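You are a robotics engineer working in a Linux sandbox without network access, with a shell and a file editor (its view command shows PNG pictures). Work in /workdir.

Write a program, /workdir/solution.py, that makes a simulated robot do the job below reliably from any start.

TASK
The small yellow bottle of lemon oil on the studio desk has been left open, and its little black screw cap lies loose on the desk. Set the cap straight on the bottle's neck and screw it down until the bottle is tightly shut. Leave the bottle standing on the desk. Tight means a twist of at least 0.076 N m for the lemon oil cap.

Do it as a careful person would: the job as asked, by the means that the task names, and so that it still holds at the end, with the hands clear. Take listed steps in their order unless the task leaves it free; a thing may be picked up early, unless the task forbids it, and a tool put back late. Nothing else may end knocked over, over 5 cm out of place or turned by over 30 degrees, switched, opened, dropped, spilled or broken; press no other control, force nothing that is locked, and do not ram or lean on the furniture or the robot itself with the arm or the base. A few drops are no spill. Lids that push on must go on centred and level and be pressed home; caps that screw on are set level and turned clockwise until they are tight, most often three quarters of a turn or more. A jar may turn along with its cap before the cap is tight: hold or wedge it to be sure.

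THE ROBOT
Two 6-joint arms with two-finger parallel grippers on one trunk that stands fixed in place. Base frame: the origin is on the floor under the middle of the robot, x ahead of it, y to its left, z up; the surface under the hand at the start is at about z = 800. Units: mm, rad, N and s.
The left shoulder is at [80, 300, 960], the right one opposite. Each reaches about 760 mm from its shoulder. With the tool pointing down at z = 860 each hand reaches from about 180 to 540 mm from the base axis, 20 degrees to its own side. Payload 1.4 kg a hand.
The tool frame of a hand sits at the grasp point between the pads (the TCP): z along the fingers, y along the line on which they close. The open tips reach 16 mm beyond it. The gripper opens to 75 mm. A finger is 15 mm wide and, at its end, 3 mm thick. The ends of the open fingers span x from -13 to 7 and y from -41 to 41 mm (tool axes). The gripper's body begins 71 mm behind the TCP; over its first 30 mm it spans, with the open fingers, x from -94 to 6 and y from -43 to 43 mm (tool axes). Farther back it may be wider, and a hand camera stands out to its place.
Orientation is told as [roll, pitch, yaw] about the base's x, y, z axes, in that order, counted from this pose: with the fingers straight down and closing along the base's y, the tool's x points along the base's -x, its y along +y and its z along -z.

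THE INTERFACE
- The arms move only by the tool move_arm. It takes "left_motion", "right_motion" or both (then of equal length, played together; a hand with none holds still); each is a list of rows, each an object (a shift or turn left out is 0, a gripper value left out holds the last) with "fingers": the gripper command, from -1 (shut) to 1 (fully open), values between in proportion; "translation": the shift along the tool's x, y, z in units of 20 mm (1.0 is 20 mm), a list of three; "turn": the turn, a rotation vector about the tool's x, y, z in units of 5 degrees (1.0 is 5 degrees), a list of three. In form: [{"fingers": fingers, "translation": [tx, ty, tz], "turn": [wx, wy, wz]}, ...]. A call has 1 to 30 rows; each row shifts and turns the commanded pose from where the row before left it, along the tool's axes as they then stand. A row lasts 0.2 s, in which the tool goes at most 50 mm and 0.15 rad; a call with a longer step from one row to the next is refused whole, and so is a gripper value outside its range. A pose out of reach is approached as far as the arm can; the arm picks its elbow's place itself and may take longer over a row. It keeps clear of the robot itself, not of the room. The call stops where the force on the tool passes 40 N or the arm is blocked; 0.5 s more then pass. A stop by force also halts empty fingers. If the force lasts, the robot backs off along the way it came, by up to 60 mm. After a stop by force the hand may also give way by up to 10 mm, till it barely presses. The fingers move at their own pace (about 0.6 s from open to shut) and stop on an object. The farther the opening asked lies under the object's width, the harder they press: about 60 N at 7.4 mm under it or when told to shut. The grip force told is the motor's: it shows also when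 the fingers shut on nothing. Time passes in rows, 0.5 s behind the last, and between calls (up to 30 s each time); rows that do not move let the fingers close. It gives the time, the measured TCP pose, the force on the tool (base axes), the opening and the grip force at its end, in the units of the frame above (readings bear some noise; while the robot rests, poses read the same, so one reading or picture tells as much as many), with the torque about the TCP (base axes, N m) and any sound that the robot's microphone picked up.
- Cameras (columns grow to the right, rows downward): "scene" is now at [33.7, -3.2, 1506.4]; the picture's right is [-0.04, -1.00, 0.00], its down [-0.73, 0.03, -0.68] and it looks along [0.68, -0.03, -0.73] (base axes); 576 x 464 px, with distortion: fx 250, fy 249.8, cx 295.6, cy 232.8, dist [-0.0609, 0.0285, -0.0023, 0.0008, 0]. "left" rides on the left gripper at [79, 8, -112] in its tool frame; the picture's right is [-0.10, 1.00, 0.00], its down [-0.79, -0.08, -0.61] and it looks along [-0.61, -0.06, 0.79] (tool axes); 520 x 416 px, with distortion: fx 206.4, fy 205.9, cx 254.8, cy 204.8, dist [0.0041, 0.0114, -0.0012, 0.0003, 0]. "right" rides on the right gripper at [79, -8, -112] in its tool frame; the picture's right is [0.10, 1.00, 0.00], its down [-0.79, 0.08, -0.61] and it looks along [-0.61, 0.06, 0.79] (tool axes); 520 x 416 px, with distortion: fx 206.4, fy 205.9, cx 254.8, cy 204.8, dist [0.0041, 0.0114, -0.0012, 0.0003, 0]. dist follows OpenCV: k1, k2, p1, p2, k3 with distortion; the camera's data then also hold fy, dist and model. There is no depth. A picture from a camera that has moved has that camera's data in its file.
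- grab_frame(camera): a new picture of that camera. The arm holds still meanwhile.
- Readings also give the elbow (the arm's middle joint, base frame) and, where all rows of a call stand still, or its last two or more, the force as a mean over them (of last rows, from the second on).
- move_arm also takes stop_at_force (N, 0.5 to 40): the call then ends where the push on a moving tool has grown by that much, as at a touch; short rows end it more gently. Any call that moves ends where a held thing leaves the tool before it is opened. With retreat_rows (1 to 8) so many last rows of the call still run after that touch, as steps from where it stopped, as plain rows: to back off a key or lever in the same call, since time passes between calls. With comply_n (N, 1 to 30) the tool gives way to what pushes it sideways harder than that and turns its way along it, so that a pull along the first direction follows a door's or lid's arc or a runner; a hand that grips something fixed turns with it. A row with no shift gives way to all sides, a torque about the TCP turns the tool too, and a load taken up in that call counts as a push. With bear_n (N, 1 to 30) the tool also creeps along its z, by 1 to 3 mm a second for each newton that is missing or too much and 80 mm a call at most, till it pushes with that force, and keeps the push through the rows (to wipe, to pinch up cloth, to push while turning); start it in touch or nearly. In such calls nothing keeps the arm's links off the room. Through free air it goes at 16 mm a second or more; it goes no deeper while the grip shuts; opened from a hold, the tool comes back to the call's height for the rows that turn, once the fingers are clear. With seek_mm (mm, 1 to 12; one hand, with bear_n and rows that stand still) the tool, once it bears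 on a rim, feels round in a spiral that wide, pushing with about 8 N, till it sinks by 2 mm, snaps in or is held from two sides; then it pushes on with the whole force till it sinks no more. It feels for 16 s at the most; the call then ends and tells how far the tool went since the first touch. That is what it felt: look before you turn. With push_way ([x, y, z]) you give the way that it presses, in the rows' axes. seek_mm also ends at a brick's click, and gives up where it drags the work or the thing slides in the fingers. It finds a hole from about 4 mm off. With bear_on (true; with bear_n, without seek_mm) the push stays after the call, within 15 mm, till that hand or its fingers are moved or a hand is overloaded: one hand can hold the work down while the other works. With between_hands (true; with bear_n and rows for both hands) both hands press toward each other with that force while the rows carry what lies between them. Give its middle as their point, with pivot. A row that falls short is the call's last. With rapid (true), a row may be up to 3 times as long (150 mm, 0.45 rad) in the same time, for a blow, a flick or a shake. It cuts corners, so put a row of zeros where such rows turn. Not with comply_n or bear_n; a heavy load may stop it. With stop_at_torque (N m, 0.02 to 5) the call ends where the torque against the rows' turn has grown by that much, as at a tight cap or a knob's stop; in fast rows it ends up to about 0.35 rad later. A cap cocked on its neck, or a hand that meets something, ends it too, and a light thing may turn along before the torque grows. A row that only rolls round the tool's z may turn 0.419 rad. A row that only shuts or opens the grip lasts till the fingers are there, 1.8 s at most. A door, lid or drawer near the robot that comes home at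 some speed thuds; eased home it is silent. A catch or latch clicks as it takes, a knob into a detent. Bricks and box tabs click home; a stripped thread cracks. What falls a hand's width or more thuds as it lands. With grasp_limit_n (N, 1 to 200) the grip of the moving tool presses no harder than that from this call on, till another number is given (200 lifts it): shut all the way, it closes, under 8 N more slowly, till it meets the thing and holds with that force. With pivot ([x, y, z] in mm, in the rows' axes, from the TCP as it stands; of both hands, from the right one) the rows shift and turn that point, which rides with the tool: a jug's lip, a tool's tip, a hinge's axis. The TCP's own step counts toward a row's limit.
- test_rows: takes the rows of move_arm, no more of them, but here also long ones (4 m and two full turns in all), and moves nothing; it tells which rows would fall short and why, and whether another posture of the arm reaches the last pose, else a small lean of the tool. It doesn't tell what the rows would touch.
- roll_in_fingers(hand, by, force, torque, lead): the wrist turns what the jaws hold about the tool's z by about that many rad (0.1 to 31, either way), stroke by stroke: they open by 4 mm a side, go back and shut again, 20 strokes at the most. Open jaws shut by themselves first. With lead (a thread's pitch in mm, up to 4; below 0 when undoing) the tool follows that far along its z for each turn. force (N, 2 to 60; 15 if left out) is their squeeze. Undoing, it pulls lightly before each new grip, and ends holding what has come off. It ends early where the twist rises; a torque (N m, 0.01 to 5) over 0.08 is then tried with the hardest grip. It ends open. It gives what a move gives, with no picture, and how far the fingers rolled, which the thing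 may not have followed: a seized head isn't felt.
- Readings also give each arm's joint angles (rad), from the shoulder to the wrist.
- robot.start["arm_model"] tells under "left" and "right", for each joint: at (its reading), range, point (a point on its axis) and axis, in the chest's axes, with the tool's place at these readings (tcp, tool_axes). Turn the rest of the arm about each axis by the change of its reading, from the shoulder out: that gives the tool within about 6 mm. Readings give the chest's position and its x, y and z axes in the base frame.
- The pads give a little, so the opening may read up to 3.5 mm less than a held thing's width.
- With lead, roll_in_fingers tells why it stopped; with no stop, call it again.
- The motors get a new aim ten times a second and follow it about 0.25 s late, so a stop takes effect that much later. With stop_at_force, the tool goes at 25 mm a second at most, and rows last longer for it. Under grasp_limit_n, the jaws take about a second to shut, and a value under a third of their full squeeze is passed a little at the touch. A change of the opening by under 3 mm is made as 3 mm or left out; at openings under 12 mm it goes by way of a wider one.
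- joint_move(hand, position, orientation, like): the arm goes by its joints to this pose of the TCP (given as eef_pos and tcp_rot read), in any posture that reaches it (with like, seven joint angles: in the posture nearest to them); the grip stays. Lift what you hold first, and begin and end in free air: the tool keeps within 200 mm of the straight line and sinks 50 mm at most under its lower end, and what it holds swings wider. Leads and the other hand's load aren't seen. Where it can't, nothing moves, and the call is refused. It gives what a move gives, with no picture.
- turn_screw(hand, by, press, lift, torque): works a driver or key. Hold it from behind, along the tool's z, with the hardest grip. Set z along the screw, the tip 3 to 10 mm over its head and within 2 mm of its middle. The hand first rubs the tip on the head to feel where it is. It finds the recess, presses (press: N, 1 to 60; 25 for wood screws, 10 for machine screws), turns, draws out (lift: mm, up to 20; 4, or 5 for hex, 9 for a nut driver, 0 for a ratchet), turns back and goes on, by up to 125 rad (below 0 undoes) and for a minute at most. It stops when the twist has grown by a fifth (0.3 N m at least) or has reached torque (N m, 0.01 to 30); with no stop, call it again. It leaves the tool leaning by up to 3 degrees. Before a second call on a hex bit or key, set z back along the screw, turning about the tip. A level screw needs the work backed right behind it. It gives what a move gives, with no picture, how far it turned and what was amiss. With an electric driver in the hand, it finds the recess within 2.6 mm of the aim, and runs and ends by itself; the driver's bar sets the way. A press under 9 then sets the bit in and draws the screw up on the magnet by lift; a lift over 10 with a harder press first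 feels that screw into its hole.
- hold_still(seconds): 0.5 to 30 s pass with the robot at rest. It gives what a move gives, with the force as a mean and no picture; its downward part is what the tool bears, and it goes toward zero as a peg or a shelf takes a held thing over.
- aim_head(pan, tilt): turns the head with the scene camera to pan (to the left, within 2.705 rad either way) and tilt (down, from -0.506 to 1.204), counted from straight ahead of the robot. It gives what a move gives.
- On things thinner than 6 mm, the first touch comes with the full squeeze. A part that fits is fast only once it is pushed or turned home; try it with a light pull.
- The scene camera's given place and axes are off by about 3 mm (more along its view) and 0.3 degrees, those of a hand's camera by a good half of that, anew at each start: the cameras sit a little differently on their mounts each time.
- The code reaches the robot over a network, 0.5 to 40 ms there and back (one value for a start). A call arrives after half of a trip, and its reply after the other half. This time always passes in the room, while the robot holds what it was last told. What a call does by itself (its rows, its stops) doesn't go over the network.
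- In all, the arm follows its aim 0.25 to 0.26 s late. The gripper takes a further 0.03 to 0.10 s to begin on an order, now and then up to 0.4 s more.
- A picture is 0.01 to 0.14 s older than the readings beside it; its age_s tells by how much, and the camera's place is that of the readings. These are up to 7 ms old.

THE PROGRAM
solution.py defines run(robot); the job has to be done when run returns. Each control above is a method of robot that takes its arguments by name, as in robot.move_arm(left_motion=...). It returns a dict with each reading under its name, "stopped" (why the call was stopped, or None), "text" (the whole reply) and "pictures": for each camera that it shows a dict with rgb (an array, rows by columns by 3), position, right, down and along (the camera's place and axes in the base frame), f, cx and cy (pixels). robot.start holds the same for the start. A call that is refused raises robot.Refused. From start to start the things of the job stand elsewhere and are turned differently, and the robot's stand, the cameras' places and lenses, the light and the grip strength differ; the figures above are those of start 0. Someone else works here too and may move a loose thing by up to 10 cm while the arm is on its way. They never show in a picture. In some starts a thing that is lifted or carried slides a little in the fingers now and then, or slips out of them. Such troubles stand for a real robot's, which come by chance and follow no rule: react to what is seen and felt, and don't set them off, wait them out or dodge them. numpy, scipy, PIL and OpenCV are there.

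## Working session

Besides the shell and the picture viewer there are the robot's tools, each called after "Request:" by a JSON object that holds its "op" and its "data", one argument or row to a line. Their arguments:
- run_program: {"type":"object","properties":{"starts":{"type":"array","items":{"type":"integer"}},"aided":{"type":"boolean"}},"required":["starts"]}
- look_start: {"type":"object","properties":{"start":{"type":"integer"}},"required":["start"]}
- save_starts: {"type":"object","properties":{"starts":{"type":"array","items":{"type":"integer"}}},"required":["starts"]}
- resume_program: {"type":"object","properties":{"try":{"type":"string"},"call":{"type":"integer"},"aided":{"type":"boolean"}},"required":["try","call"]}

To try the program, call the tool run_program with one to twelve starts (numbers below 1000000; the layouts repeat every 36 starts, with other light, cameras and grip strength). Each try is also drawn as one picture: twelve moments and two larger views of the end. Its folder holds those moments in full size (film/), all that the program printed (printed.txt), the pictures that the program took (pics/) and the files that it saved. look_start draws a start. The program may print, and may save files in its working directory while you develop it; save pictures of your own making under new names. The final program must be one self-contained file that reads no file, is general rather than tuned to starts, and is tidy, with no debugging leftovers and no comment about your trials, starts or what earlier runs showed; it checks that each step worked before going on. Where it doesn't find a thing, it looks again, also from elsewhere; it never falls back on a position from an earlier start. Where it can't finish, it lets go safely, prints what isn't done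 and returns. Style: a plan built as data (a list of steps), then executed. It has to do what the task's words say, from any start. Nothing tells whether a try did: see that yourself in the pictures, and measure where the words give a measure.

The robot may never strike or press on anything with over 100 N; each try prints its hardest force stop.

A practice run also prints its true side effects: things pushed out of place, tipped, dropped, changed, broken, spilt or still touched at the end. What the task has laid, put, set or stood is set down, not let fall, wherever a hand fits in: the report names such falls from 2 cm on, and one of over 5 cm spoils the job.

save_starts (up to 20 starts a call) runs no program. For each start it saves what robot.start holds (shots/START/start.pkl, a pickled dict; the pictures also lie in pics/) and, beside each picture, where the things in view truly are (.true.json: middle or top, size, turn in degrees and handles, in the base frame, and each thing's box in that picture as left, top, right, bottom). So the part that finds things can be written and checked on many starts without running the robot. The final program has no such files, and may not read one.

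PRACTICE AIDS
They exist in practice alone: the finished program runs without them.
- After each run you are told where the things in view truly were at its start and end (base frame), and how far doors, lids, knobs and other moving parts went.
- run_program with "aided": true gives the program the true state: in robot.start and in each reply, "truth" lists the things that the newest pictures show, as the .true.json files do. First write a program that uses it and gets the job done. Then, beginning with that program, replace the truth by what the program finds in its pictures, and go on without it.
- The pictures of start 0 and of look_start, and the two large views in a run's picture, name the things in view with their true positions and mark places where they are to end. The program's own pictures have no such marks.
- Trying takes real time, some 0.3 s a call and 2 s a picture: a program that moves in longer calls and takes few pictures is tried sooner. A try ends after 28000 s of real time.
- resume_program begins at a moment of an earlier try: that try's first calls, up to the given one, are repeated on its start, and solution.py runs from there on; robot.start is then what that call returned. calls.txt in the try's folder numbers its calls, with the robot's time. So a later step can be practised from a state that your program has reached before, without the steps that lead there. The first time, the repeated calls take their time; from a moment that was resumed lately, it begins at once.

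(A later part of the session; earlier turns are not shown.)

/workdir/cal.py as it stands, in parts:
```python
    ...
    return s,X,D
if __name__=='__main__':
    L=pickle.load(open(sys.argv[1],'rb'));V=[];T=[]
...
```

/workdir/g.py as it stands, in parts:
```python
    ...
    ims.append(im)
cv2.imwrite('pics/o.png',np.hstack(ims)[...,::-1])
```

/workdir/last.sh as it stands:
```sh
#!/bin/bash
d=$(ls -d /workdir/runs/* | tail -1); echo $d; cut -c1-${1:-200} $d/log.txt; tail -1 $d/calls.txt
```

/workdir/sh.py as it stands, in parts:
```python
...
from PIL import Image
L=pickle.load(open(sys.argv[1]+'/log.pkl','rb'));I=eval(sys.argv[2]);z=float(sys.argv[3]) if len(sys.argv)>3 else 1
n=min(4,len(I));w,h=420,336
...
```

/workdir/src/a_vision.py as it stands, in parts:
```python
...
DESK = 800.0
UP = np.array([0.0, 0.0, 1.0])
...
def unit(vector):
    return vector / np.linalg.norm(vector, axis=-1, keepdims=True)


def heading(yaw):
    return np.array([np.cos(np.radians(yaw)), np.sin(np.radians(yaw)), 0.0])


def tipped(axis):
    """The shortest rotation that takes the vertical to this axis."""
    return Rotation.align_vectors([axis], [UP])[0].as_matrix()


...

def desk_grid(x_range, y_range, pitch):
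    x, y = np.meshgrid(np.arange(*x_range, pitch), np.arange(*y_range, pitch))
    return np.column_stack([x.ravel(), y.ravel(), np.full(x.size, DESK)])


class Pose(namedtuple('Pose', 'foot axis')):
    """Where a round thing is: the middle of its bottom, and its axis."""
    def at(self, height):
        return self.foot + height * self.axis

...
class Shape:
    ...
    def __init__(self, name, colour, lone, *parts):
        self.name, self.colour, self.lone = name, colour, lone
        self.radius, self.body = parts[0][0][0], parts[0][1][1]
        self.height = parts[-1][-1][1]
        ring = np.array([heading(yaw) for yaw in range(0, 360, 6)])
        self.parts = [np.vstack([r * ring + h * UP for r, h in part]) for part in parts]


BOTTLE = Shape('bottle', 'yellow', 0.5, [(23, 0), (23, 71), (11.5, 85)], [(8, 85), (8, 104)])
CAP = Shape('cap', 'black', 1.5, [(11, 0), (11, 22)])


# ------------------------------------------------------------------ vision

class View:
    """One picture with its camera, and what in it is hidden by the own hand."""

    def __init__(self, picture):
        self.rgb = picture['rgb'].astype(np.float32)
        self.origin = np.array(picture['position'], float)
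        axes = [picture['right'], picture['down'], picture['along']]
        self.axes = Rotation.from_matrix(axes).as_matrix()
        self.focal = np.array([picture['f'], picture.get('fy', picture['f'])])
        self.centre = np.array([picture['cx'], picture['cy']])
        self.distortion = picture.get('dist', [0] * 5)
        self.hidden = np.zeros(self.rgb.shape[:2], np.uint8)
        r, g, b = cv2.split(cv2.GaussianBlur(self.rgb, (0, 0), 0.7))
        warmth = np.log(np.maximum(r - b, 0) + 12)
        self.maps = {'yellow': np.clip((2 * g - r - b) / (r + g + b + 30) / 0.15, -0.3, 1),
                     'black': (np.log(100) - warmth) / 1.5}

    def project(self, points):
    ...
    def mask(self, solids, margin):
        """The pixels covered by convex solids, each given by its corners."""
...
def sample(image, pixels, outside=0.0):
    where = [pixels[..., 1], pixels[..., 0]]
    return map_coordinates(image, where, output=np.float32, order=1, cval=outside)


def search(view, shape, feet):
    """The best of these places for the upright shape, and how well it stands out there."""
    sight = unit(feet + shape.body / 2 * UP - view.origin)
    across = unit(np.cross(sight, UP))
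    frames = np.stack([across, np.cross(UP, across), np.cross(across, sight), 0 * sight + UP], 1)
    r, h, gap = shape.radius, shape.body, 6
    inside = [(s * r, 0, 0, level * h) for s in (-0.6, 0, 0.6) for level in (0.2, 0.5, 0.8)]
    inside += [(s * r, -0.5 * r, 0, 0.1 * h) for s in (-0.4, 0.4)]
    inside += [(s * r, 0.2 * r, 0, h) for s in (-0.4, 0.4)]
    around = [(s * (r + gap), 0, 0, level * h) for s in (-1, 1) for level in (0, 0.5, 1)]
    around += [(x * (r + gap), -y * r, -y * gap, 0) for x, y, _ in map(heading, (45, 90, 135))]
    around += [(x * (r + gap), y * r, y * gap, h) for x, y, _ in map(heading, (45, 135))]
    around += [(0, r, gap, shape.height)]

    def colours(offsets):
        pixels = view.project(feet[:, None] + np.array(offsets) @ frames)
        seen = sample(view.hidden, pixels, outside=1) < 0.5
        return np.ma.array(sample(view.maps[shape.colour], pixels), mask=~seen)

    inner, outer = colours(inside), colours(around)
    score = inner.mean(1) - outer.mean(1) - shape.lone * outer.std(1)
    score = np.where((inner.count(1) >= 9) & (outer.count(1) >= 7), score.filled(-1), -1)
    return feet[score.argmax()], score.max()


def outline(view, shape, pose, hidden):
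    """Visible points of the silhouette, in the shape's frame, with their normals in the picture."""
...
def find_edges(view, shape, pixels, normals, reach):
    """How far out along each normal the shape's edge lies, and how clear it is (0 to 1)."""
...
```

View /workdir/pics/m.png

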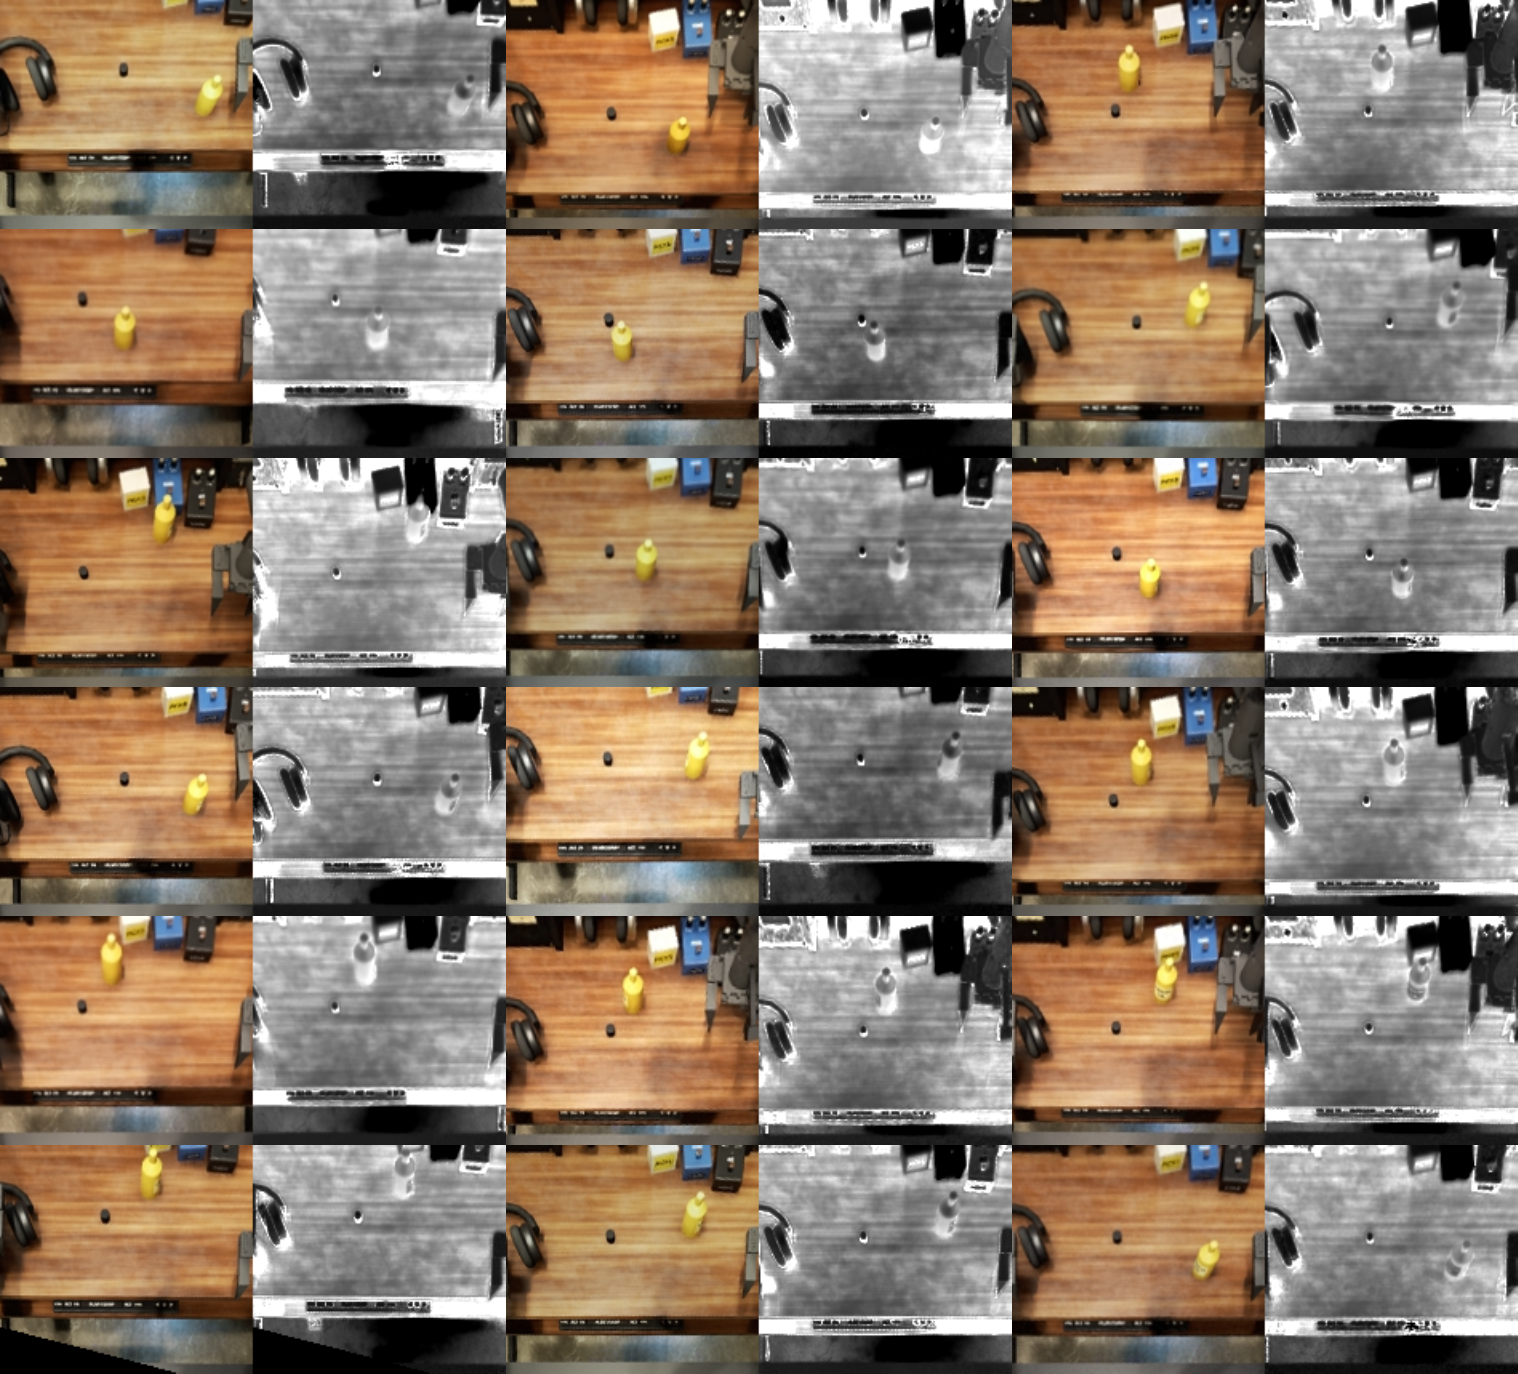

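```bash
cd /workdir && python - <<'EOF'
s=open('src/a_vision.py').read()
s=s.replace('''    def __init__(self, picture):
        self.rgb = picture['rgb'].astype(np.float32)
        self.origin = np.array(picture['position'], float)
        axes = [picture['right'], picture['down'], picture['along']]
        self.axes = Rotation.from_matrix(axes).as_matrix()
''','''    def __init__(self, picture, lean=np.eye(3), pivot=np.zeros(3)):
        self.rgb = picture['rgb'].astype(np.float32)
        self.origin = pivot + lean @ (np.array(picture['position']) - pivot)
        axes = [picture['right'], picture['down'], picture['along']]
        self.axes = Rotation.from_matrix(axes).as_matrix() @ lean.T
''')
s=s.replace('''    """The best of these places for the upright shape, and how well it stands out there."""''','''    """How well the shape, standing upright, shows at each of these places."""''')
s=s.replace('''    score = np.where((inner.count(1) >= 9) & (outer.count(1) >= 7), score.filled(-1), -1)
    return feet[score.argmax()], score.max()
''','''    return np.where((inner.count(1) >= 9) & (outer.count(1) >= 7), score.filled(-1), -1)
''')
s=s.replace('''def desk_grid(x_range, y_range, pitch):
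    x, y = np.meshgrid(np.arange(*x_range, pitch), np.arange(*y_range, pitch))
    return np.column_stack([x.ravel(), y.ravel(), np.full(x.size, DESK)])
''','''def square(middle, reach, pitch):
    """A level grid of points around the middle."""
    marks = np.arange(-reach, reach + 1, pitch)
    x, y = np.meshgrid(marks, marks)
    return middle + np.column_stack([x.ravel(), y.ravel(), np.zeros(x.size)])


def nearest_on_way(start, end, points):
    way = end - start
    share = np.clip((points - start) @ way / max(way @ way, 1e-6), 0, 1)
    return start + np.multiply.outer(share, way)


def level_distance(a, b):
    return np.linalg.norm((a - b)[..., :2], axis=-1)
''')
s+='''

def find(view, shape, feet, spread, covered=()):
    """The pose of the shape, if it stands at one of these places, else None."""
    scores = search(view, shape, feet)
    best, best_merit = None, 0.2
    for _ in range(3):
        foot, score = feet[scores.argmax()], scores.max()
        if score <= best_merit:
            break
        pose, support = fit(view, shape, Pose(foot, UP), spread, covered)
        if score * support > best_merit:
            best, best_merit = pose, score * support
        scores = np.where(level_distance(feet, foot) < 1.5 * shape.radius, -1, scores)
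    return best


def free_room(view, bottle, cap):
    """For each point of DESK_GRID, the distance to the desk's edge or to any other thing."""
    ours = view.mask(BOTTLE.solids(bottle) + (CAP.solids(cap) if cap else []), 3)
    pixels = view.project(DESK_GRID)
    warmth = sample(view.rgb[..., 0] - view.rgb[..., 2], pixels)
    wood = warmth > 0.45 * np.percentile(warmth, 70)
    side = int(np.sqrt(len(DESK_GRID)))
    free = (wood | (sample(ours, pixels) > 0)).reshape(side, side).astype(np.uint8)
    room = cv2.distanceTransform(free, cv2.DIST_L2, 5) * DESK_PITCH
    patches = cv2.connectedComponents((room > 20).astype(np.uint8))[1].ravel()
    return room.ravel() * (patches == patches[room.argmax()])
'''
s=s.replace('''        self.parts = [np.vstack([r * ring + h * UP for r, h in part]) for part in parts]
''','''        self.parts = [np.vstack([r * ring + h * UP for r, h in part]) for part in parts]

    def solids(self, pose):
        return [pose.carry(part) for part in self.parts]
''')
s=s.replace('''(11, 22)])
''','''(11, 22)])
DESK_PITCH = 4
DESK_GRID = square(np.array([460, -40, DESK]), 280, DESK_PITCH)
''')
open('src/a_vision.py','w').write(s)
EOF
cat > src/b_arm.py <<'EOF'


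# -------------------------------------------------------------------- arms

class Trouble(Exception):
    """A step did not have the effect that it should have."""


DOWNWARD = np.diag([-1.0, 1.0, -1.0])
FULL_OPENING = 75


def facing(yaw, lean=0):
    """Tool axes: fingers down, leaning out toward yaw, with the camera on the other side."""
    return Rotation.from_euler('yz', [-lean, yaw], degrees=True).as_matrix() @ DOWNWARD


class Arm:
    """One soft arm. It is steered from its readings, levelled by what its camera sees."""

    def __init__(self, robot, side):
        self.robot, self.side, self.reading = robot, side, robot.start
        shoulder = np.add(robot.start['arm_model'][side]['point'][0], robot.start['chest position'])
        self.base = np.array([*shoulder[:2], DESK])
        self.levelling = np.eye(3)
        self.holding = None

    def read(self, name):
        return np.array(self.reading[f'{self.side}_{name}'], float)

    @property
    def position(self):
        return self.read('eef_pos')

    @property
    def read_axes(self):
        return Rotation.from_euler('xyz', self.read('tcp_rot')).as_matrix() @ DOWNWARD

    @property
    def axes(self):
        return self.levelling @ self.read_axes

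    def reach(self, points):
        return level_distance(points, self.base)

    def bearing(self, point):
        x, y, _ = point - self.base
        return np.degrees(np.arctan2(y, x))

    def ahead(self, yaw, reach, height):
        return self.base + reach * heading(yaw) + height * UP

    def play(self, rows, **options):
        try:
            self.reading = self.robot.move_arm(**{f'{self.side}_motion': rows}, **options)
        except self.robot.Refused as refusal:
            raise Trouble(f'the {self.side} arm refused a move: {refusal}')
        if self.holding and not self.holds(self.holding):
            lost, self.holding = self.holding, None
            raise Trouble(f'the {lost.name} is not in the fingers')
        if self.reading['stopped']:
            raise Trouble(f'the {self.side} arm was stopped: {self.reading["stopped"]}')

    def holds(self, shape):
        return -4.5 < self.read('gripper_width') - 2 * shape.radius < 3

    def shift(self, offset, turn=np.zeros(3), pace=20, **options):
        """Shift the commanded pose in the base frame, and turn it about the tool's axes."""
        count = int(max(np.linalg.norm(offset) / pace, np.linalg.norm(turn) / 0.1)) + 1
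        axes, rows = self.read_axes, []
        for _ in range(count):
            rows.append({'translation': list(offset @ axes / count / 20),
                         'turn': list(np.degrees(turn) / count / 5)})
            axes = axes @ Rotation.from_rotvec(turn / count).as_matrix()
        for first in range(0, count, 30):
            self.play(rows[first:first + 30], **options)

    def turn_to(self, axes):
        return Rotation.from_matrix(self.axes.T @ axes).as_rotvec()

    def move(self, position, axes, pace=20):
        self.shift(position - self.position, self.turn_to(axes), pace)
        if np.linalg.norm(position - self.position) > 30:
            raise Trouble(f'the {self.side} arm fell short of its way')

    def settle(self, position, axes, within=1.5, pace=20):
        """Move, then take out what friction and sag have left."""
        self.move(position, axes, pace)
        added = np.zeros(3)
        for _ in range(12):
            miss = position - self.position
            if np.linalg.norm(miss) < within or np.linalg.norm(added) > 20:
                break
            self.shift(miss, self.turn_to(axes))
            added += miss
        if np.linalg.norm(position - self.position) > within + 3:
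            raise Trouble(f'the {self.side} arm does not get to its place')

    def lower(self, place, axes, floor, step=2.5, within=1.5):
        """Go straight down at this place until something bears the tool, or to the floor.

        A touch shows in the command running ahead of the tool. Tells whether it touched.
        """
        lag = least_lag = 0.0
        for _ in range(80):
            height = self.position[2]
            if height <= floor:
                return False
            miss = (place - self.position) * [1, 1, 0]
            down = step * np.clip(1.5 - np.linalg.norm(miss) / within, 0.1, 1)
            self.shift(miss - down * UP, self.turn_to(axes))
            lag += down - (height - self.position[2])
            least_lag = min(lag, least_lag)
            if lag - least_lag > TOUCH_LAG:
                self.shift((lag - least_lag) * UP)
                return True
        raise Trouble(f'the {self.side} arm does not come down')

    def open(self, width=FULL_OPENING):
        self.holding = None
        self.play([{'fingers': 2 * width / FULL_OPENING - 1}])

    def grip(self, shape, force):
        self.play([{'fingers': -1}, {}, {}], grasp_limit_n=force)
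        if not self.holds(shape):
            raise Trouble(f'the fingers missed the {shape.name}')
        self.holding = shape

    def look(self):
        self.play([{}])
        picture = self.robot.grab_frame(camera=self.side)['pictures'][self.side]
        view = View(picture, self.levelling, self.position)
        half = self.read('gripper_width') / 2
        fingers = [[(x, side * (half + y), z) for x, y, z in FINGER] for side in (-1, 1)]
        view.hidden = view.mask([self.position + np.array(corners) @ self.axes.T
                                 for corners in fingers + [PALM]], 3)
        return view

    def level_by(self, bottle):
        """The standing bottle shows the true vertical. Gives its pose after the correction."""
        back = tipped(bottle.axis).T
        self.levelling = back @ self.levelling
        return Pose(self.position + back @ (bottle.foot - self.position), UP)


TOUCH_LAG = 6.0
FINGER = [(5, 0, 14), (-5, 0, 14), (5, 3, 14), (-5, 3, 14), (6, 0, -70), (6, 26, -45), (6, 26, -70),
          (-60, 0, -30), (-85, 0, -45), (-85, 26, -45), (-85, 0, -70)]
PALM = [(x, y, z) for x in (-94, 8) for y in (-50, 50) for z in (-68, -100)]
EOF
cat > src/c_job.py <<'EOF'


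# --------------------------------------------------------------------- job

Grasp = namedtuple('Grasp', 'height depth opening force looks')
GRASPS = {BOTTLE: Grasp(height=48, depth=-8, opening=75, force=30, looks=(110, 45)),
          CAP: Grasp(height=13.5, depth=9, opening=48, force=40, looks=(80, 28))}

PARK = {'left': (-10, 235, 160), 'right': (13, 220, 145)}
BOTTLE_LEAN = 50
UPRIGHT_REACH = 432
CARRY_HEIGHT = 20
SEAT = 89.0
SET_ROLL, FIRST_ROLL, LAST_ROLL = 80, 98, 23
RUN_PRESS, TIGHT_PRESS = 8, 25
SURE_TWIST = 0.13


class Job:
    def __init__(self, robot):
        self.robot = robot
        self.left, self.right = Arm(robot, 'left'), Arm(robot, 'right')
        self.bottle = self.cap = self.room = None
        self.capped = False
        self.aside = 0.0

    # Finding things

    def views(self):
        for pan, tilt in ((0, 1.0), (-0.4, 0.85), (0.4, 1.15)):
            self.robot.aim_head(pan=pan, tilt=tilt)
            yield View(self.robot.grab_frame(camera='scene')['pictures']['scene'])

    def survey(self):
        for view in self.views():
            self.bottle = find(view, BOTTLE, DESK_GRID, (10, 0.5, 0.2))
            if not self.bottle:
                continue
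            self.cap = None if self.left.holding else find(view, CAP, DESK_GRID, (10, 0.5, 0.2))
            self.room = free_room(view, self.bottle, self.cap)
            self.capped = bool(find(view, CAP, square(self.bottle.at(SEAT), 6, 2), (10, 3, 0.2)))
            if self.cap or self.capped or self.left.holding:
                return
        raise Trouble(f'the {"cap" if self.bottle else "bottle"} is not to be seen')

    def locate(self, arm, shape, foot):
        view = arm.look()
        pose = find(view, shape, square(foot, 30, 2), (10, 8, 4 if shape is BOTTLE else 2))
        if not pose:
            raise Trouble(f'the {shape.name} is not where it was')
        return arm.level_by(pose) if shape is BOTTLE else pose

    # Handling things

    def park(self, arm):
        yaw, reach, height = PARK[arm.side]
        if np.linalg.norm(arm.position - arm.ahead(yaw, reach, height)) < 20:
            return
        now = arm.bearing(arm.position)
        rise = max(DESK + height - 10 - arm.position[2], 0)
        arm.shift(rise * UP - 0.3 * rise * heading(now))
        arm.move(arm.ahead(now, min(arm.reach(arm.position), 300), height), facing(now, 10))
        arm.move(arm.ahead(yaw, reach, height), facing(yaw))

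    def take(self, arm, shape, pose, lean):
        """Come in along the arm's own line, look twice on the way, and grip."""
        grasp, yaw = GRASPS[shape], arm.bearing(pose.foot)
        axes, back = facing(yaw, lean), -facing(yaw, 0.6 * lean)[:, 2]

        def place(distance):
            return pose.at(grasp.height) - grasp.depth * axes[:, 2] + distance * back

        arm.open(grasp.opening)
        if arm.reach(arm.position) < 280:
            arm.move(arm.ahead(yaw, 260, 150), facing(yaw, lean / 3))
            arm.move(arm.ahead(yaw, min(arm.reach(place(110)), 330 + 3 * lean), 150), axes)
        for distance in grasp.looks:
            arm.settle(place(distance), axes, within=3 if distance > 50 else 1.5)
            if shape is CAP and distance > 50:
                bottle = find(arm.look(), BOTTLE, square(self.bottle.foot, 30, 3), (10, 8, 4))
                if bottle:
                    self.bottle = arm.level_by(bottle)
            pose = self.locate(arm, shape, pose.foot * [1, 1, 0] + DESK * UP)
        arm.settle(place(0), axes, within=1, pace=10)
        arm.grip(shape, grasp.force)

    def carry(self, arm, stops, lean):
        """Carry the held thing low over the desk along these points, and stand it at the last."""
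        standing = arm.position[2]
        height = (standing + CARRY_HEIGHT) * UP
        arm.settle(arm.position + CARRY_HEIGHT * UP, arm.axes, within=3, pace=10)
        for stop in stops:
            start, goal = arm.position, stop * [1, 1, 0] + height
            for place in np.linspace(start, goal, int(level_distance(start, goal) / 50) + 2)[1:]:
                arm.move(place, facing(arm.bearing(place), lean), pace=10)
        self.set_down(arm, standing)
        back = -facing(arm.bearing(arm.position), 0.6 * lean)[:, 2]
        arm.shift(60 * back, pace=10)

    def set_down(self, arm, standing):
        place, axes = arm.position, arm.axes
        arm.shift(-10 * UP, pace=5)
        if not arm.lower(place, axes, standing - 25):
            raise Trouble(f'the {arm.holding.name} does not meet the desk')
        arm.open(GRASPS[arm.holding].opening)

    def margin(self, feet):
        """How well each of these places suits the bottle; above 0 it will do."""
        cells = [level_distance(DESK_GRID, foot).argmin() for foot in feet]
        margins = [(self.room[cells] - 30) / 25, (UPRIGHT_REACH - self.left.reach(feet)) / 30]
        if self.cap:
            yaw = self.left.bearing(self.cap.foot)
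            lane = self.left.ahead(yaw, 240, 0), self.cap.foot + 50 * heading(yaw)
            margins.append((level_distance(feet, nearest_on_way(*lane, feet)) - 68) / 35)
        return np.min(margins, axis=0)

    # The steps of the plan

    def look_over_desk(self):
        self.park(self.left)
        self.park(self.right)
        self.survey()

    def bring_bottle(self):
        start = self.bottle.foot
        if self.margin(start[None])[0] > 0.1:
            return
        spots = DESK_GRID[np.abs(self.left.reach(DESK_GRID) - 390) < 40]
        merit = np.minimum(self.margin(spots), 1) - level_distance(spots, start) / 2000
        stops = [spots[merit.argmax()]]
        if self.cap:
            passing = nearest_on_way(start, stops[0], self.cap.foot) - self.cap.foot
            if np.linalg.norm(passing) < 60:
                stops.insert(0, self.cap.foot + 80 * unit(passing))
        stops[-1] = stops[-1] + 6 * heading(self.right.bearing(stops[-1]))
        self.take(self.right, BOTTLE, self.bottle, BOTTLE_LEAN)
        self.carry(self.right, stops, BOTTLE_LEAN)
        self.look_over_desk()
        if self.margin(self.bottle.foot[None])[0] < -0.2:
            raise Trouble('the bottle does not stand within reach and clear of the cap')

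    def bring_cap(self):
        arm = self.left
        if not self.cap or arm.reach(self.cap.foot) < UPRIGHT_REACH:
            return
        lean = np.clip((arm.reach(self.cap.foot) - 400) / 5.3, 10, 50)
        spot = arm.ahead(arm.bearing(self.cap.foot), 410, 0)
        self.take(arm, CAP, self.cap, lean)
        self.carry(arm, [spot], lean)
        self.cap = Pose(spot, UP)

    def pick_cap(self):
        if self.cap:
            self.take(self.left, CAP, self.cap, 0)
            self.cap = None

    def see_held_cap(self, view):
        arm = self.left
        foot = arm.position + arm.axes @ [0, 0, GRASPS[CAP].depth + GRASPS[CAP].height]
        cap, support = fit(view, CAP, Pose(foot, -arm.axes[:, 2]), (4, 3, 2))
        if support < 0.5:
            raise Trouble('the cap does not sit well in the fingers')
        self.aside = (cap.foot - arm.position) @ arm.axes[:, 1]
        return cap

    def set_cap(self):
        if self.capped:
            return
        arm, neck = self.left, BOTTLE.height
        yaw = arm.bearing(self.bottle.foot) + SET_ROLL
        axes = facing(yaw)
        now = arm.bearing(arm.position)
        arm.settle(arm.ahead(now, min(arm.reach(arm.position), 385), neck + 42), facing(now), within=4)
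        arm.settle(self.bottle.at(neck + 40) + 25 * heading(yaw), axes, within=3)
        bottle = self.locate(arm, BOTTLE, self.bottle.foot * [1, 1, 0] + DESK * UP)
        for attempt in range(6):
            for _ in range(5):
                view = arm.look()
                cap = self.see_held_cap(view)
                bottle, support = fit(view, BOTTLE, bottle, (3, 3, 0.5), CAP.solids(cap))
                if support < 0.4:
                    raise Trouble('the bottle is not where it was')
                bottle = Pose(bottle.at(neck) - neck * UP, UP)
                miss = bottle.at(neck + 8) - cap.foot
                if level_distance(miss, 0) < 0.5 and abs(miss[2]) < 3:
                    break
                arm.settle(arm.position + miss, axes, within=0.4, pace=10)
            place = arm.position + miss
            rim = place[2] - 8
            if not arm.lower(place, axes, rim - 4, step=1.2, within=0.4):
                arm.lower(place, axes, rim - 25, step=2.5, within=0.8)
            if abs(arm.position[2] - (rim - neck + SEAT)) < 4:
                self.capped = True
                self.bottle = bottle
                arm.open(GRASPS[CAP].opening)
                return
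            arm.settle(place + 4 * UP, axes, within=2, pace=5)
        raise Trouble('the cap does not go onto the neck')

    def see_capped_bottle(self):
        """The cap's pose, and how high its rim stands on the bottle."""
        arm = self.left
        view = arm.look()
        cover = CAP.solids(Pose(self.bottle.at(SEAT - 1.5), UP))
        bottle, support = fit(view, BOTTLE, self.bottle, (5, 5, 1), cover)
        cap, cap_support = fit(view, CAP, Pose(bottle.at(SEAT - 1.5), bottle.axis), (0.5, 3, 1))
        if min(support, cap_support) < 0.4:
            raise Trouble('the capped bottle is not where it was')
        self.bottle = arm.level_by(bottle)
        return (cap.foot - bottle.foot) @ bottle.axis

    def stroke(self, press, step, enough=np.inf):
        """One clockwise stroke of the cap. Gives the greatest lasting twist."""
        arm = self.left
        home = arm.bearing(self.bottle.foot)

        def place(roll):
            return self.bottle.at(SEAT + 20) - self.aside * facing(home + roll)[:, 1]

        arm.open(GRASPS[CAP].opening)
        arm.settle(place(FIRST_ROLL) + 10 * UP, facing(home + FIRST_ROLL + 10), within=3, pace=10)
        self.see_capped_bottle()
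        idle = []
        for roll in FIRST_ROLL + np.array([8, 6, 4, 2, 0]):
            arm.move(place(roll), facing(home + roll))
            idle.append(arm.read('ft_torque')[2])
        arm.settle(place(FIRST_ROLL), facing(home + FIRST_ROLL), within=0.7)
        arm.grip(CAP, 60)
        middle, twists = arm.position, [0.0] * 3
        arm.play([{}] * int(4 + press / 2), bear_n=press)
        for roll in np.arange(FIRST_ROLL - step, LAST_ROLL - 0.1, -step):
            arm.shift((middle - arm.position) * [0.5, 0.5, 0], arm.turn_to(facing(home + roll)), bear_n=press)
            twists.append(arm.read('ft_torque')[2] - np.mean(idle))
            if np.mean(twists[-4:]) > enough:
                break
        arm.play([{}] * int(4 + press / 2), bear_n=1)
        arm.open(GRASPS[CAP].opening)
        return np.convolve(twists, np.ones(4) / 4, 'valid').max()

    def run_cap_down(self):
        for _ in range(3):
            self.stroke(RUN_PRESS, 12.5)

    def tighten_cap(self):
        for _ in range(5):
            if self.stroke(TIGHT_PRESS, 3.75, SURE_TWIST) > SURE_TWIST:
                return
        raise Trouble('the twist does not rise')

    def withdraw(self):
        self.left.shift(12 * UP, pace=5)
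        self.see_capped_bottle()
        self.look_over_desk()


PLAN = [('look over the desk', Job.look_over_desk),
        ('stand the bottle within upright reach', Job.bring_bottle),
        ('stand the cap within upright reach', Job.bring_cap),
        ('pick the cap up', Job.pick_cap),
        ('set the cap on the neck', Job.set_cap),
        ('run the cap down', Job.run_cap_down),
        ('tighten the cap', Job.tighten_cap),
        ('withdraw', Job.withdraw)]


def run(robot):
    job = Job(robot)
    for name, action in PLAN:
        try:
            action(job)
        except Trouble as trouble:
            print(f'Could not {name}: {trouble}.')
            return
EOF
cat > src/z_dev.py <<'EOF'


# ======================= development logging =======================
import builtins, pickle, functools, traceback
np.set_printoptions(precision=1, suppress=True, linewidth=170)
_f = open('log.txt', 'w'); _L = {'pics': [], 'fits': []}; _S = {'calls': 0, 'truth': ''}
def _log(*a): builtins.print(*a, file=_f, flush=True)
def print(*a): builtins.print(*a); _log('PRINT', *a)
class _Proxy:
    def __init__(s, r): s._r = r; s.start = r.start; s.Refused = r.Refused
    def __getattr__(s, n):
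        f = getattr(s._r, n)
        def g(**k):
            _S['calls'] += 1; r = f(**k)
            if n == 'grab_frame':
                t = {x['name'][10:]: x for x in r.get('truth') or [] if 'lemon' in x['name']}
                _L['pics'].append((k['camera'], r['pictures'][k['camera']], t))
                _log(f" pic{len(_L['pics'])-1} @{_S['calls']} {k['camera']}", *[f"{a[0]}{[int(c) for c in v['centre']]} t{v['tilt']} y{int(v['yaw'])}" for a, v in t.items()])
            elif 'text' in r:
                e = [l for l in r['text'].split('\n') if not l.startswith(('left_', 'right_', 'chest', 'head', 'time', 'left joints', 'right joints'))]
                if e and 'bear_n' not in k and n == 'move_arm': _log('   !', ' | '.join(x[:200] for x in e))
                _L.setdefault('moves', []).append((_S['calls'], n, k, {a: b for a, b in r.items() if a not in ('pictures', 'truth', 'arm_model')}))
            return r
        return g
_fit = fit
def fit(view, shape, guess, spread, covered=()):
    p, q = _fit(view, shape, guess, spread, covered)
    _L['fits'].append(dict(pic=len(_L['pics']) - 1, shape=shape.name, guess=tuple(guess), spread=spread, covered=covered, pose=tuple(p), q=q, origin=view.origin, axes=view.axes, hidden=np.packbits(view.hidden)))
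    if _L['pics'][-1][0] != 'scene' or q > .5: _log(f"    fit{len(_L['fits'])-1} {shape.name} {p.foot} ax{np.degrees(p.axis[:2])} q{q:.2f}")
    return p, q
def _wrap(cls, name, show):
    f = getattr(cls, name)
    @functools.wraps(f)
    def g(s, *a, **k):
        c = _S['calls']; r = f(s, *a, **k); _log(f"  {name} @{c}-{_S['calls']}", show(s, r, *a, **k)); return r
    setattr(cls, name, g)
_wrap(Arm, 'lower', lambda s, r, *a, **k: f'{r} {s.position} F{s.read("ft_force")}')
_wrap(Arm, 'grip', lambda s, r, *a, **k: f'{s.side} {s.position} w{s.read("gripper_width")} lev{np.degrees(s.levelling[:2, 2])}')
_wrap(Job, 'see_capped_bottle', lambda s, r: f'{r:.2f}')
_wrap(Job, 'see_held_cap', lambda s, r, v: f'tool {(r.foot - s.left.position) @ s.left.axes} tcp {s.left.position}')
def _tw(s, r, *a, **k):
    m = [x for x in _L['moves'] if x[1] == 'move_arm'][-26:]
    return f'{r:.3f} Tz ' + ' '.join(('*' if 'bear_n' in x[2] else '') + str(round(100 * x[3]['left_ft_torque'][2])) for x in m)
_wrap(Job, 'stroke', _tw)
def _step(name, f):
    def g(job): _log('==', name, '@', _S['calls']); return f(job)
    return g
PLAN = [(p[0], _step(p[0], p[1]), *p[2:]) for p in PLAN]
_run = run
def run(robot):
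    try: _run(_Proxy(robot))
    except Exception: _log(traceback.format_exc()); raise
    finally: pickle.dump(_L, open('log.pkl', 'wb'))
EOF
cat > mk.sh <<'EOF'
#!/bin/bash
cd /workdir
if [ "$1" = final ]; then cat src/a_vision.py src/b_arm.py src/c_job.py > solution.py
else cat src/a_vision.py src/b_arm.py src/c_job.py src/z_dev.py $1 > solution.py; fi
python -c "import ast;ast.parse(open('/workdir/solution.py').read())"
EOF
./mk.sh
```

```text
(no output)
```

Request:
{"op": "run_program", "data": {
  "starts": [13],
  "aided": true
}}

```text
start 13: the program ran to its end; ended at 35 s after 30 calls; force stops 0; side effects: lemon oil is still touched; picture: runs/018_start13/film.png
truly, at the start (base frame, mm): lemon oil bottle middle [408.0, -105.0, 852.0], turned 142.0 degrees; headphones middle [421.0, 295.0, 842.0], turned -70.0 degrees; headphone lead middle [395.0, 473.0, 808.0]; chorus pedal footswitch middle [596.0, -167.0, 847.0], slid to -0.0 (shut 0.0, open 4.0); gate pedal middle [600.0, -245.0, 820.0], turned -95.0 degrees; microphone boom middle [415.0, -405.0, 1027.0], turned to -0.0 degrees (shut -5.0, open 45.0); left control key middle [267.0, 186.0, 678.0], slid to -0.0 (shut 0.0, open 2.0); gate pedal level knob middle [635.0, -233.0, 848.0], turned to 108.0 degrees (shut 0.0, open 270.0); gate pedal depth knob middle [633.0, -263.0, 848.0], turned to 108.0 degrees (shut 0.0, open 270.0); left alt key middle [267.0, 157.0, 678.0], slid to -0.0 (shut 0.0, open 2.0); chorus pedal middle [630.0, -165.0, 820.0], turned -86.0 degrees; pick box lid middle [620.0, -85.0, 849.0], turned -78.0 degrees; preamp power switch middle [632.0, -340.0, 911.0], turned to 38.0 degrees (shut 0.0, open 38.0); lemon oil cap middle [430.0,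 40.0, 811.0], turned -90.0 degrees; pick box middle [620.0, -85.0, 823.0], turned -78.0 degrees; chorus pedal depth knob middle [665.0, -178.0, 848.0], turned to 108.0 degrees (shut 0.0, open 270.0)
truly, at the end (base frame, mm): lemon oil bottle middle [375.0, -78.0, 874.0], turned 145.0 degrees; lemon oil cap middle [430.0, 40.0, 811.0], turned -90.0 degrees; headphones middle [421.0, 295.0, 842.0], turned -70.0 degrees; right control key middle [267.0, -46.0, 678.0], slid to -0.0 (shut 0.0, open 2.0); right alt key middle [267.0, -16.0, 678.0], slid to -0.0 (shut 0.0, open 2.0); computer keyboard middle [309.0, 20.0, 667.0], turned -90.0 degrees; chorus pedal footswitch middle [596.0, -167.0, 847.0], slid to -0.0 (shut 0.0, open 4.0); pick box lid middle [620.0, -85.0, 849.0], turned -78.0 degrees; pick box middle [620.0, -85.0, 823.0], turned -78.0 degrees; keyboard tray middle [500.0, -62.0, 649.0], slid to 0.0 (shut 0.0, open 260.0); space bar middle [267.0, 60.0, 678.0], slid to -0.0 (shut 0.0, open 2.0); chorus pedal middle [630.0, -165.0, 820.0], turned -86.0 degrees; gate pedal middle [600.0, -245.0, 820.0], turned -95.0 degrees; headphone lead middle [395.0, 473.0, 808.0]; chorus pedal level knob middle [663.0, -148.0, 848.0], turned to 108.0 degrees (shut 0.0, open 270.0); left control key middle [267.0, 186.0, 678.0], slid to -0.0 (shut 0.0, open 2.0)
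truly, parts that move: chorus pedal footswitch slides from 0 (shut) to 4 (open) mm: -0 at the start, -0 to -0 on the way, -0 at the end; microphone boom turns from -5 (shut) to 45 (open) degrees: -0 at the start, -0 to -0 on the way, -0 at the end; left control key slides from 0 (shut) to 2 (open) mm: -0 at the start, -0 to -0 on the way, -0 at the end; gate pedal level knob turns from 0 (shut) to 270 (open) degrees: 108 at the start, 108 to 108 on the way, 108 at the end; gate pedal depth knob turns from 0 (shut) to 270 (open) degrees: 108 at the start, 108 to 108 on the way, 108 at the end; left alt key slides from 0 (shut) to 2 (open) mm: -0 at the start, -0 to -0 on the way, -0 at the end; preamp power switch turns from 0 (shut) to 38 (open) degrees: 38 at the start, 38 to 38 on the way, 38 at the end; chorus pedal depth knob turns from 0 (shut) to 270 (open) degrees: 108 at the start, 108 to 108 on the way, 108 at the end
Could not stand the bottle within upright reach: the bottle is not in the fingers.
```

```bash
cd /workdir && ./last.sh 170
```

```text
/workdir/runs/018_start13
== look over the desk @ 0
 pic0 @8 scene b[408, -105, 852] t0 y142 c[430, 40, 811] t0 y-90
    fit0 bottle [ 403.6 -102.6  800. ] ax[0. 0.] q0.73
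    fit1 cap [426.3  42.7 800. ] ax[-0. -0.] q1.00
== stand the bottle within upright reach @ 8
 pic1 @15 right b[408, -105, 852] t0 y142 c[430, 40, 811] t0 y-90
    fit2 bottle [ 402.2 -100.   787.9] ax[ 0.6 -5.6] q0.80
 pic2 @19 right b[408, -105, 852] t0 y142 c[430, 40, 811] t0 y-90
    fit3 bottle [ 407.6 -108.8  789.7] ax[2.3 1. ] q0.71
    fit4 bottle [ 409.4 -107.3  789.5] ax[-0.6 -1.3] q0.71
  grip @26-27 right [ 416.2 -104.2  833.1] w42.5 lev[-2.9  4.7]
PRINT Could not stand the bottle within upright reach: the bottle is not in the fingers.
30 34.7 s move_arm
```

```bash
cd /workdir && cat > ovl.py <<'EOF'
import pickle,sys,glob
sys.path.insert(0,'src')
from a_vision import *
def load(run):
    d=sorted(glob.glob(f'runs/{int(run):03d}_*'))[0]; return pickle.load(open(d+'/log.pkl','rb'))
def view_of(L,F):
    v=View(L['pics'][F['pic']][1]);v.origin,v.axes=F['origin'],F['axes'];v.hidden=np.unpackbits(F['hidden']).reshape(v.hidden.shape);return v
def tile(L,i,size=400,refit=False,span=None,marks=True):
    F=L['fits'][i];v=view_of(L,F);sh=BOTTLE if F['shape']=='bottle' else CAP;pose=Pose(*F['pose']);q=F['q']
    if refit: pose,q=fit(v,sh,Pose(*F['guess']),F['spread'],F['covered'])
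    al=v.project(np.vstack(sh.solids(pose)));m=(al.min(0)+al.max(0))/2;k=size/(span or (np.ptp(al,axis=0).max()+24))
    sg=1 if L['pics'][F['pic']][0]=='scene' else -1
    M=np.array([[sg*k,0,size/2-sg*k*m[0]],[0,sg*k,size/2-sg*k*m[1]]]);im=cv2.warpAffine(v.rgb.astype(np.uint8),M,(size,size),flags=cv2.INTER_CUBIC)
    hid=v.hidden|v.mask(F['covered'],2)
    if marks:
        cs,_=cv2.findContours(cv2.warpAffine(hid*255,M,(size,size))//128,cv2.RETR_LIST,cv2.CHAIN_APPROX_NONE);cv2.drawContours(im,cs,-1,(0,160,0),1)
        P,N=outline(v,sh,pose,hid);uv=v.project(pose.carry(P));o,c=find_edges(v,sh,uv,N,2)
        for p in uv: cv2.circle(im,tuple(np.round(M@np.r_[p,1]).astype(int)),1,(0,120,255),-1)
        for p,w in zip(uv+o[:,None]*N,c):
            if w>.1: cv2.circle(im,tuple(np.round(M@np.r_[p,1]).astype(int)),1,(255,0,0),-1)
    cv2.putText(im,f'{i} q{q:.2f}',(3,14),0,.5,(255,0,255),1);return im
def sheet(T,n=4):
    T=T+[T[0]*0]*(-len(T)%n) if len(T)>n else T
    cv2.imwrite('pics/o.png',np.vstack([np.hstack(T[k:k+n]) for k in range(0,len(T),n)])[...,::-1])
if __name__=='__main__':
    T=[]
    for a in sys.argv[1:]:
        run,idx,*o=a.split(':');L=load(run);o=o[0] if o else ''
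        T+=[tile(L,int(i),refit='r' in o,span=400 if 'w' in o else None,marks='n' not in o) for i in idx.split(',')]
    sheet(T)
EOF
python ovl.py 18:2,3,4 18:4:w; python - <<'EOF'
from ovl import *
L=load(18)
for c,n,k,r in L['moves'][-8:]: print(c,r['right_eef_pos'],r['right_gripper_width'],r['right_gripper_force'],r['right_ft_force'])
EOF
```

```text
23 [416.8, -103.5, 833.5] 74.9 0.0 [-1.1, -0.3, 0.3]
24 [415.5, -105.5, 831.6] 74.9 0.0 [-0.4, 1.1, 1.0]
25 [415.0, -103.9, 832.2] 74.9 0.0 [0.9, -0.5, -1.3]
26 [416.1, -104.6, 832.9] 74.9 0.0 [2.8, 0.8, -2.3]
27 [416.2, -104.2, 833.1] 42.5 26.9 [1.2, -0.4, 0.2]
28 [407.4, -108.9, 842.5] 42.5 26.9 [0.5, 0.2, -4.0]
29 [415.2, -105.6, 852.6] 42.5 27.8 [-2.5, 0.0, -4.5]
30 [387.6, -71.8, 856.4] 41.4 27.0 [2.1, 1.1, -3.0]
```

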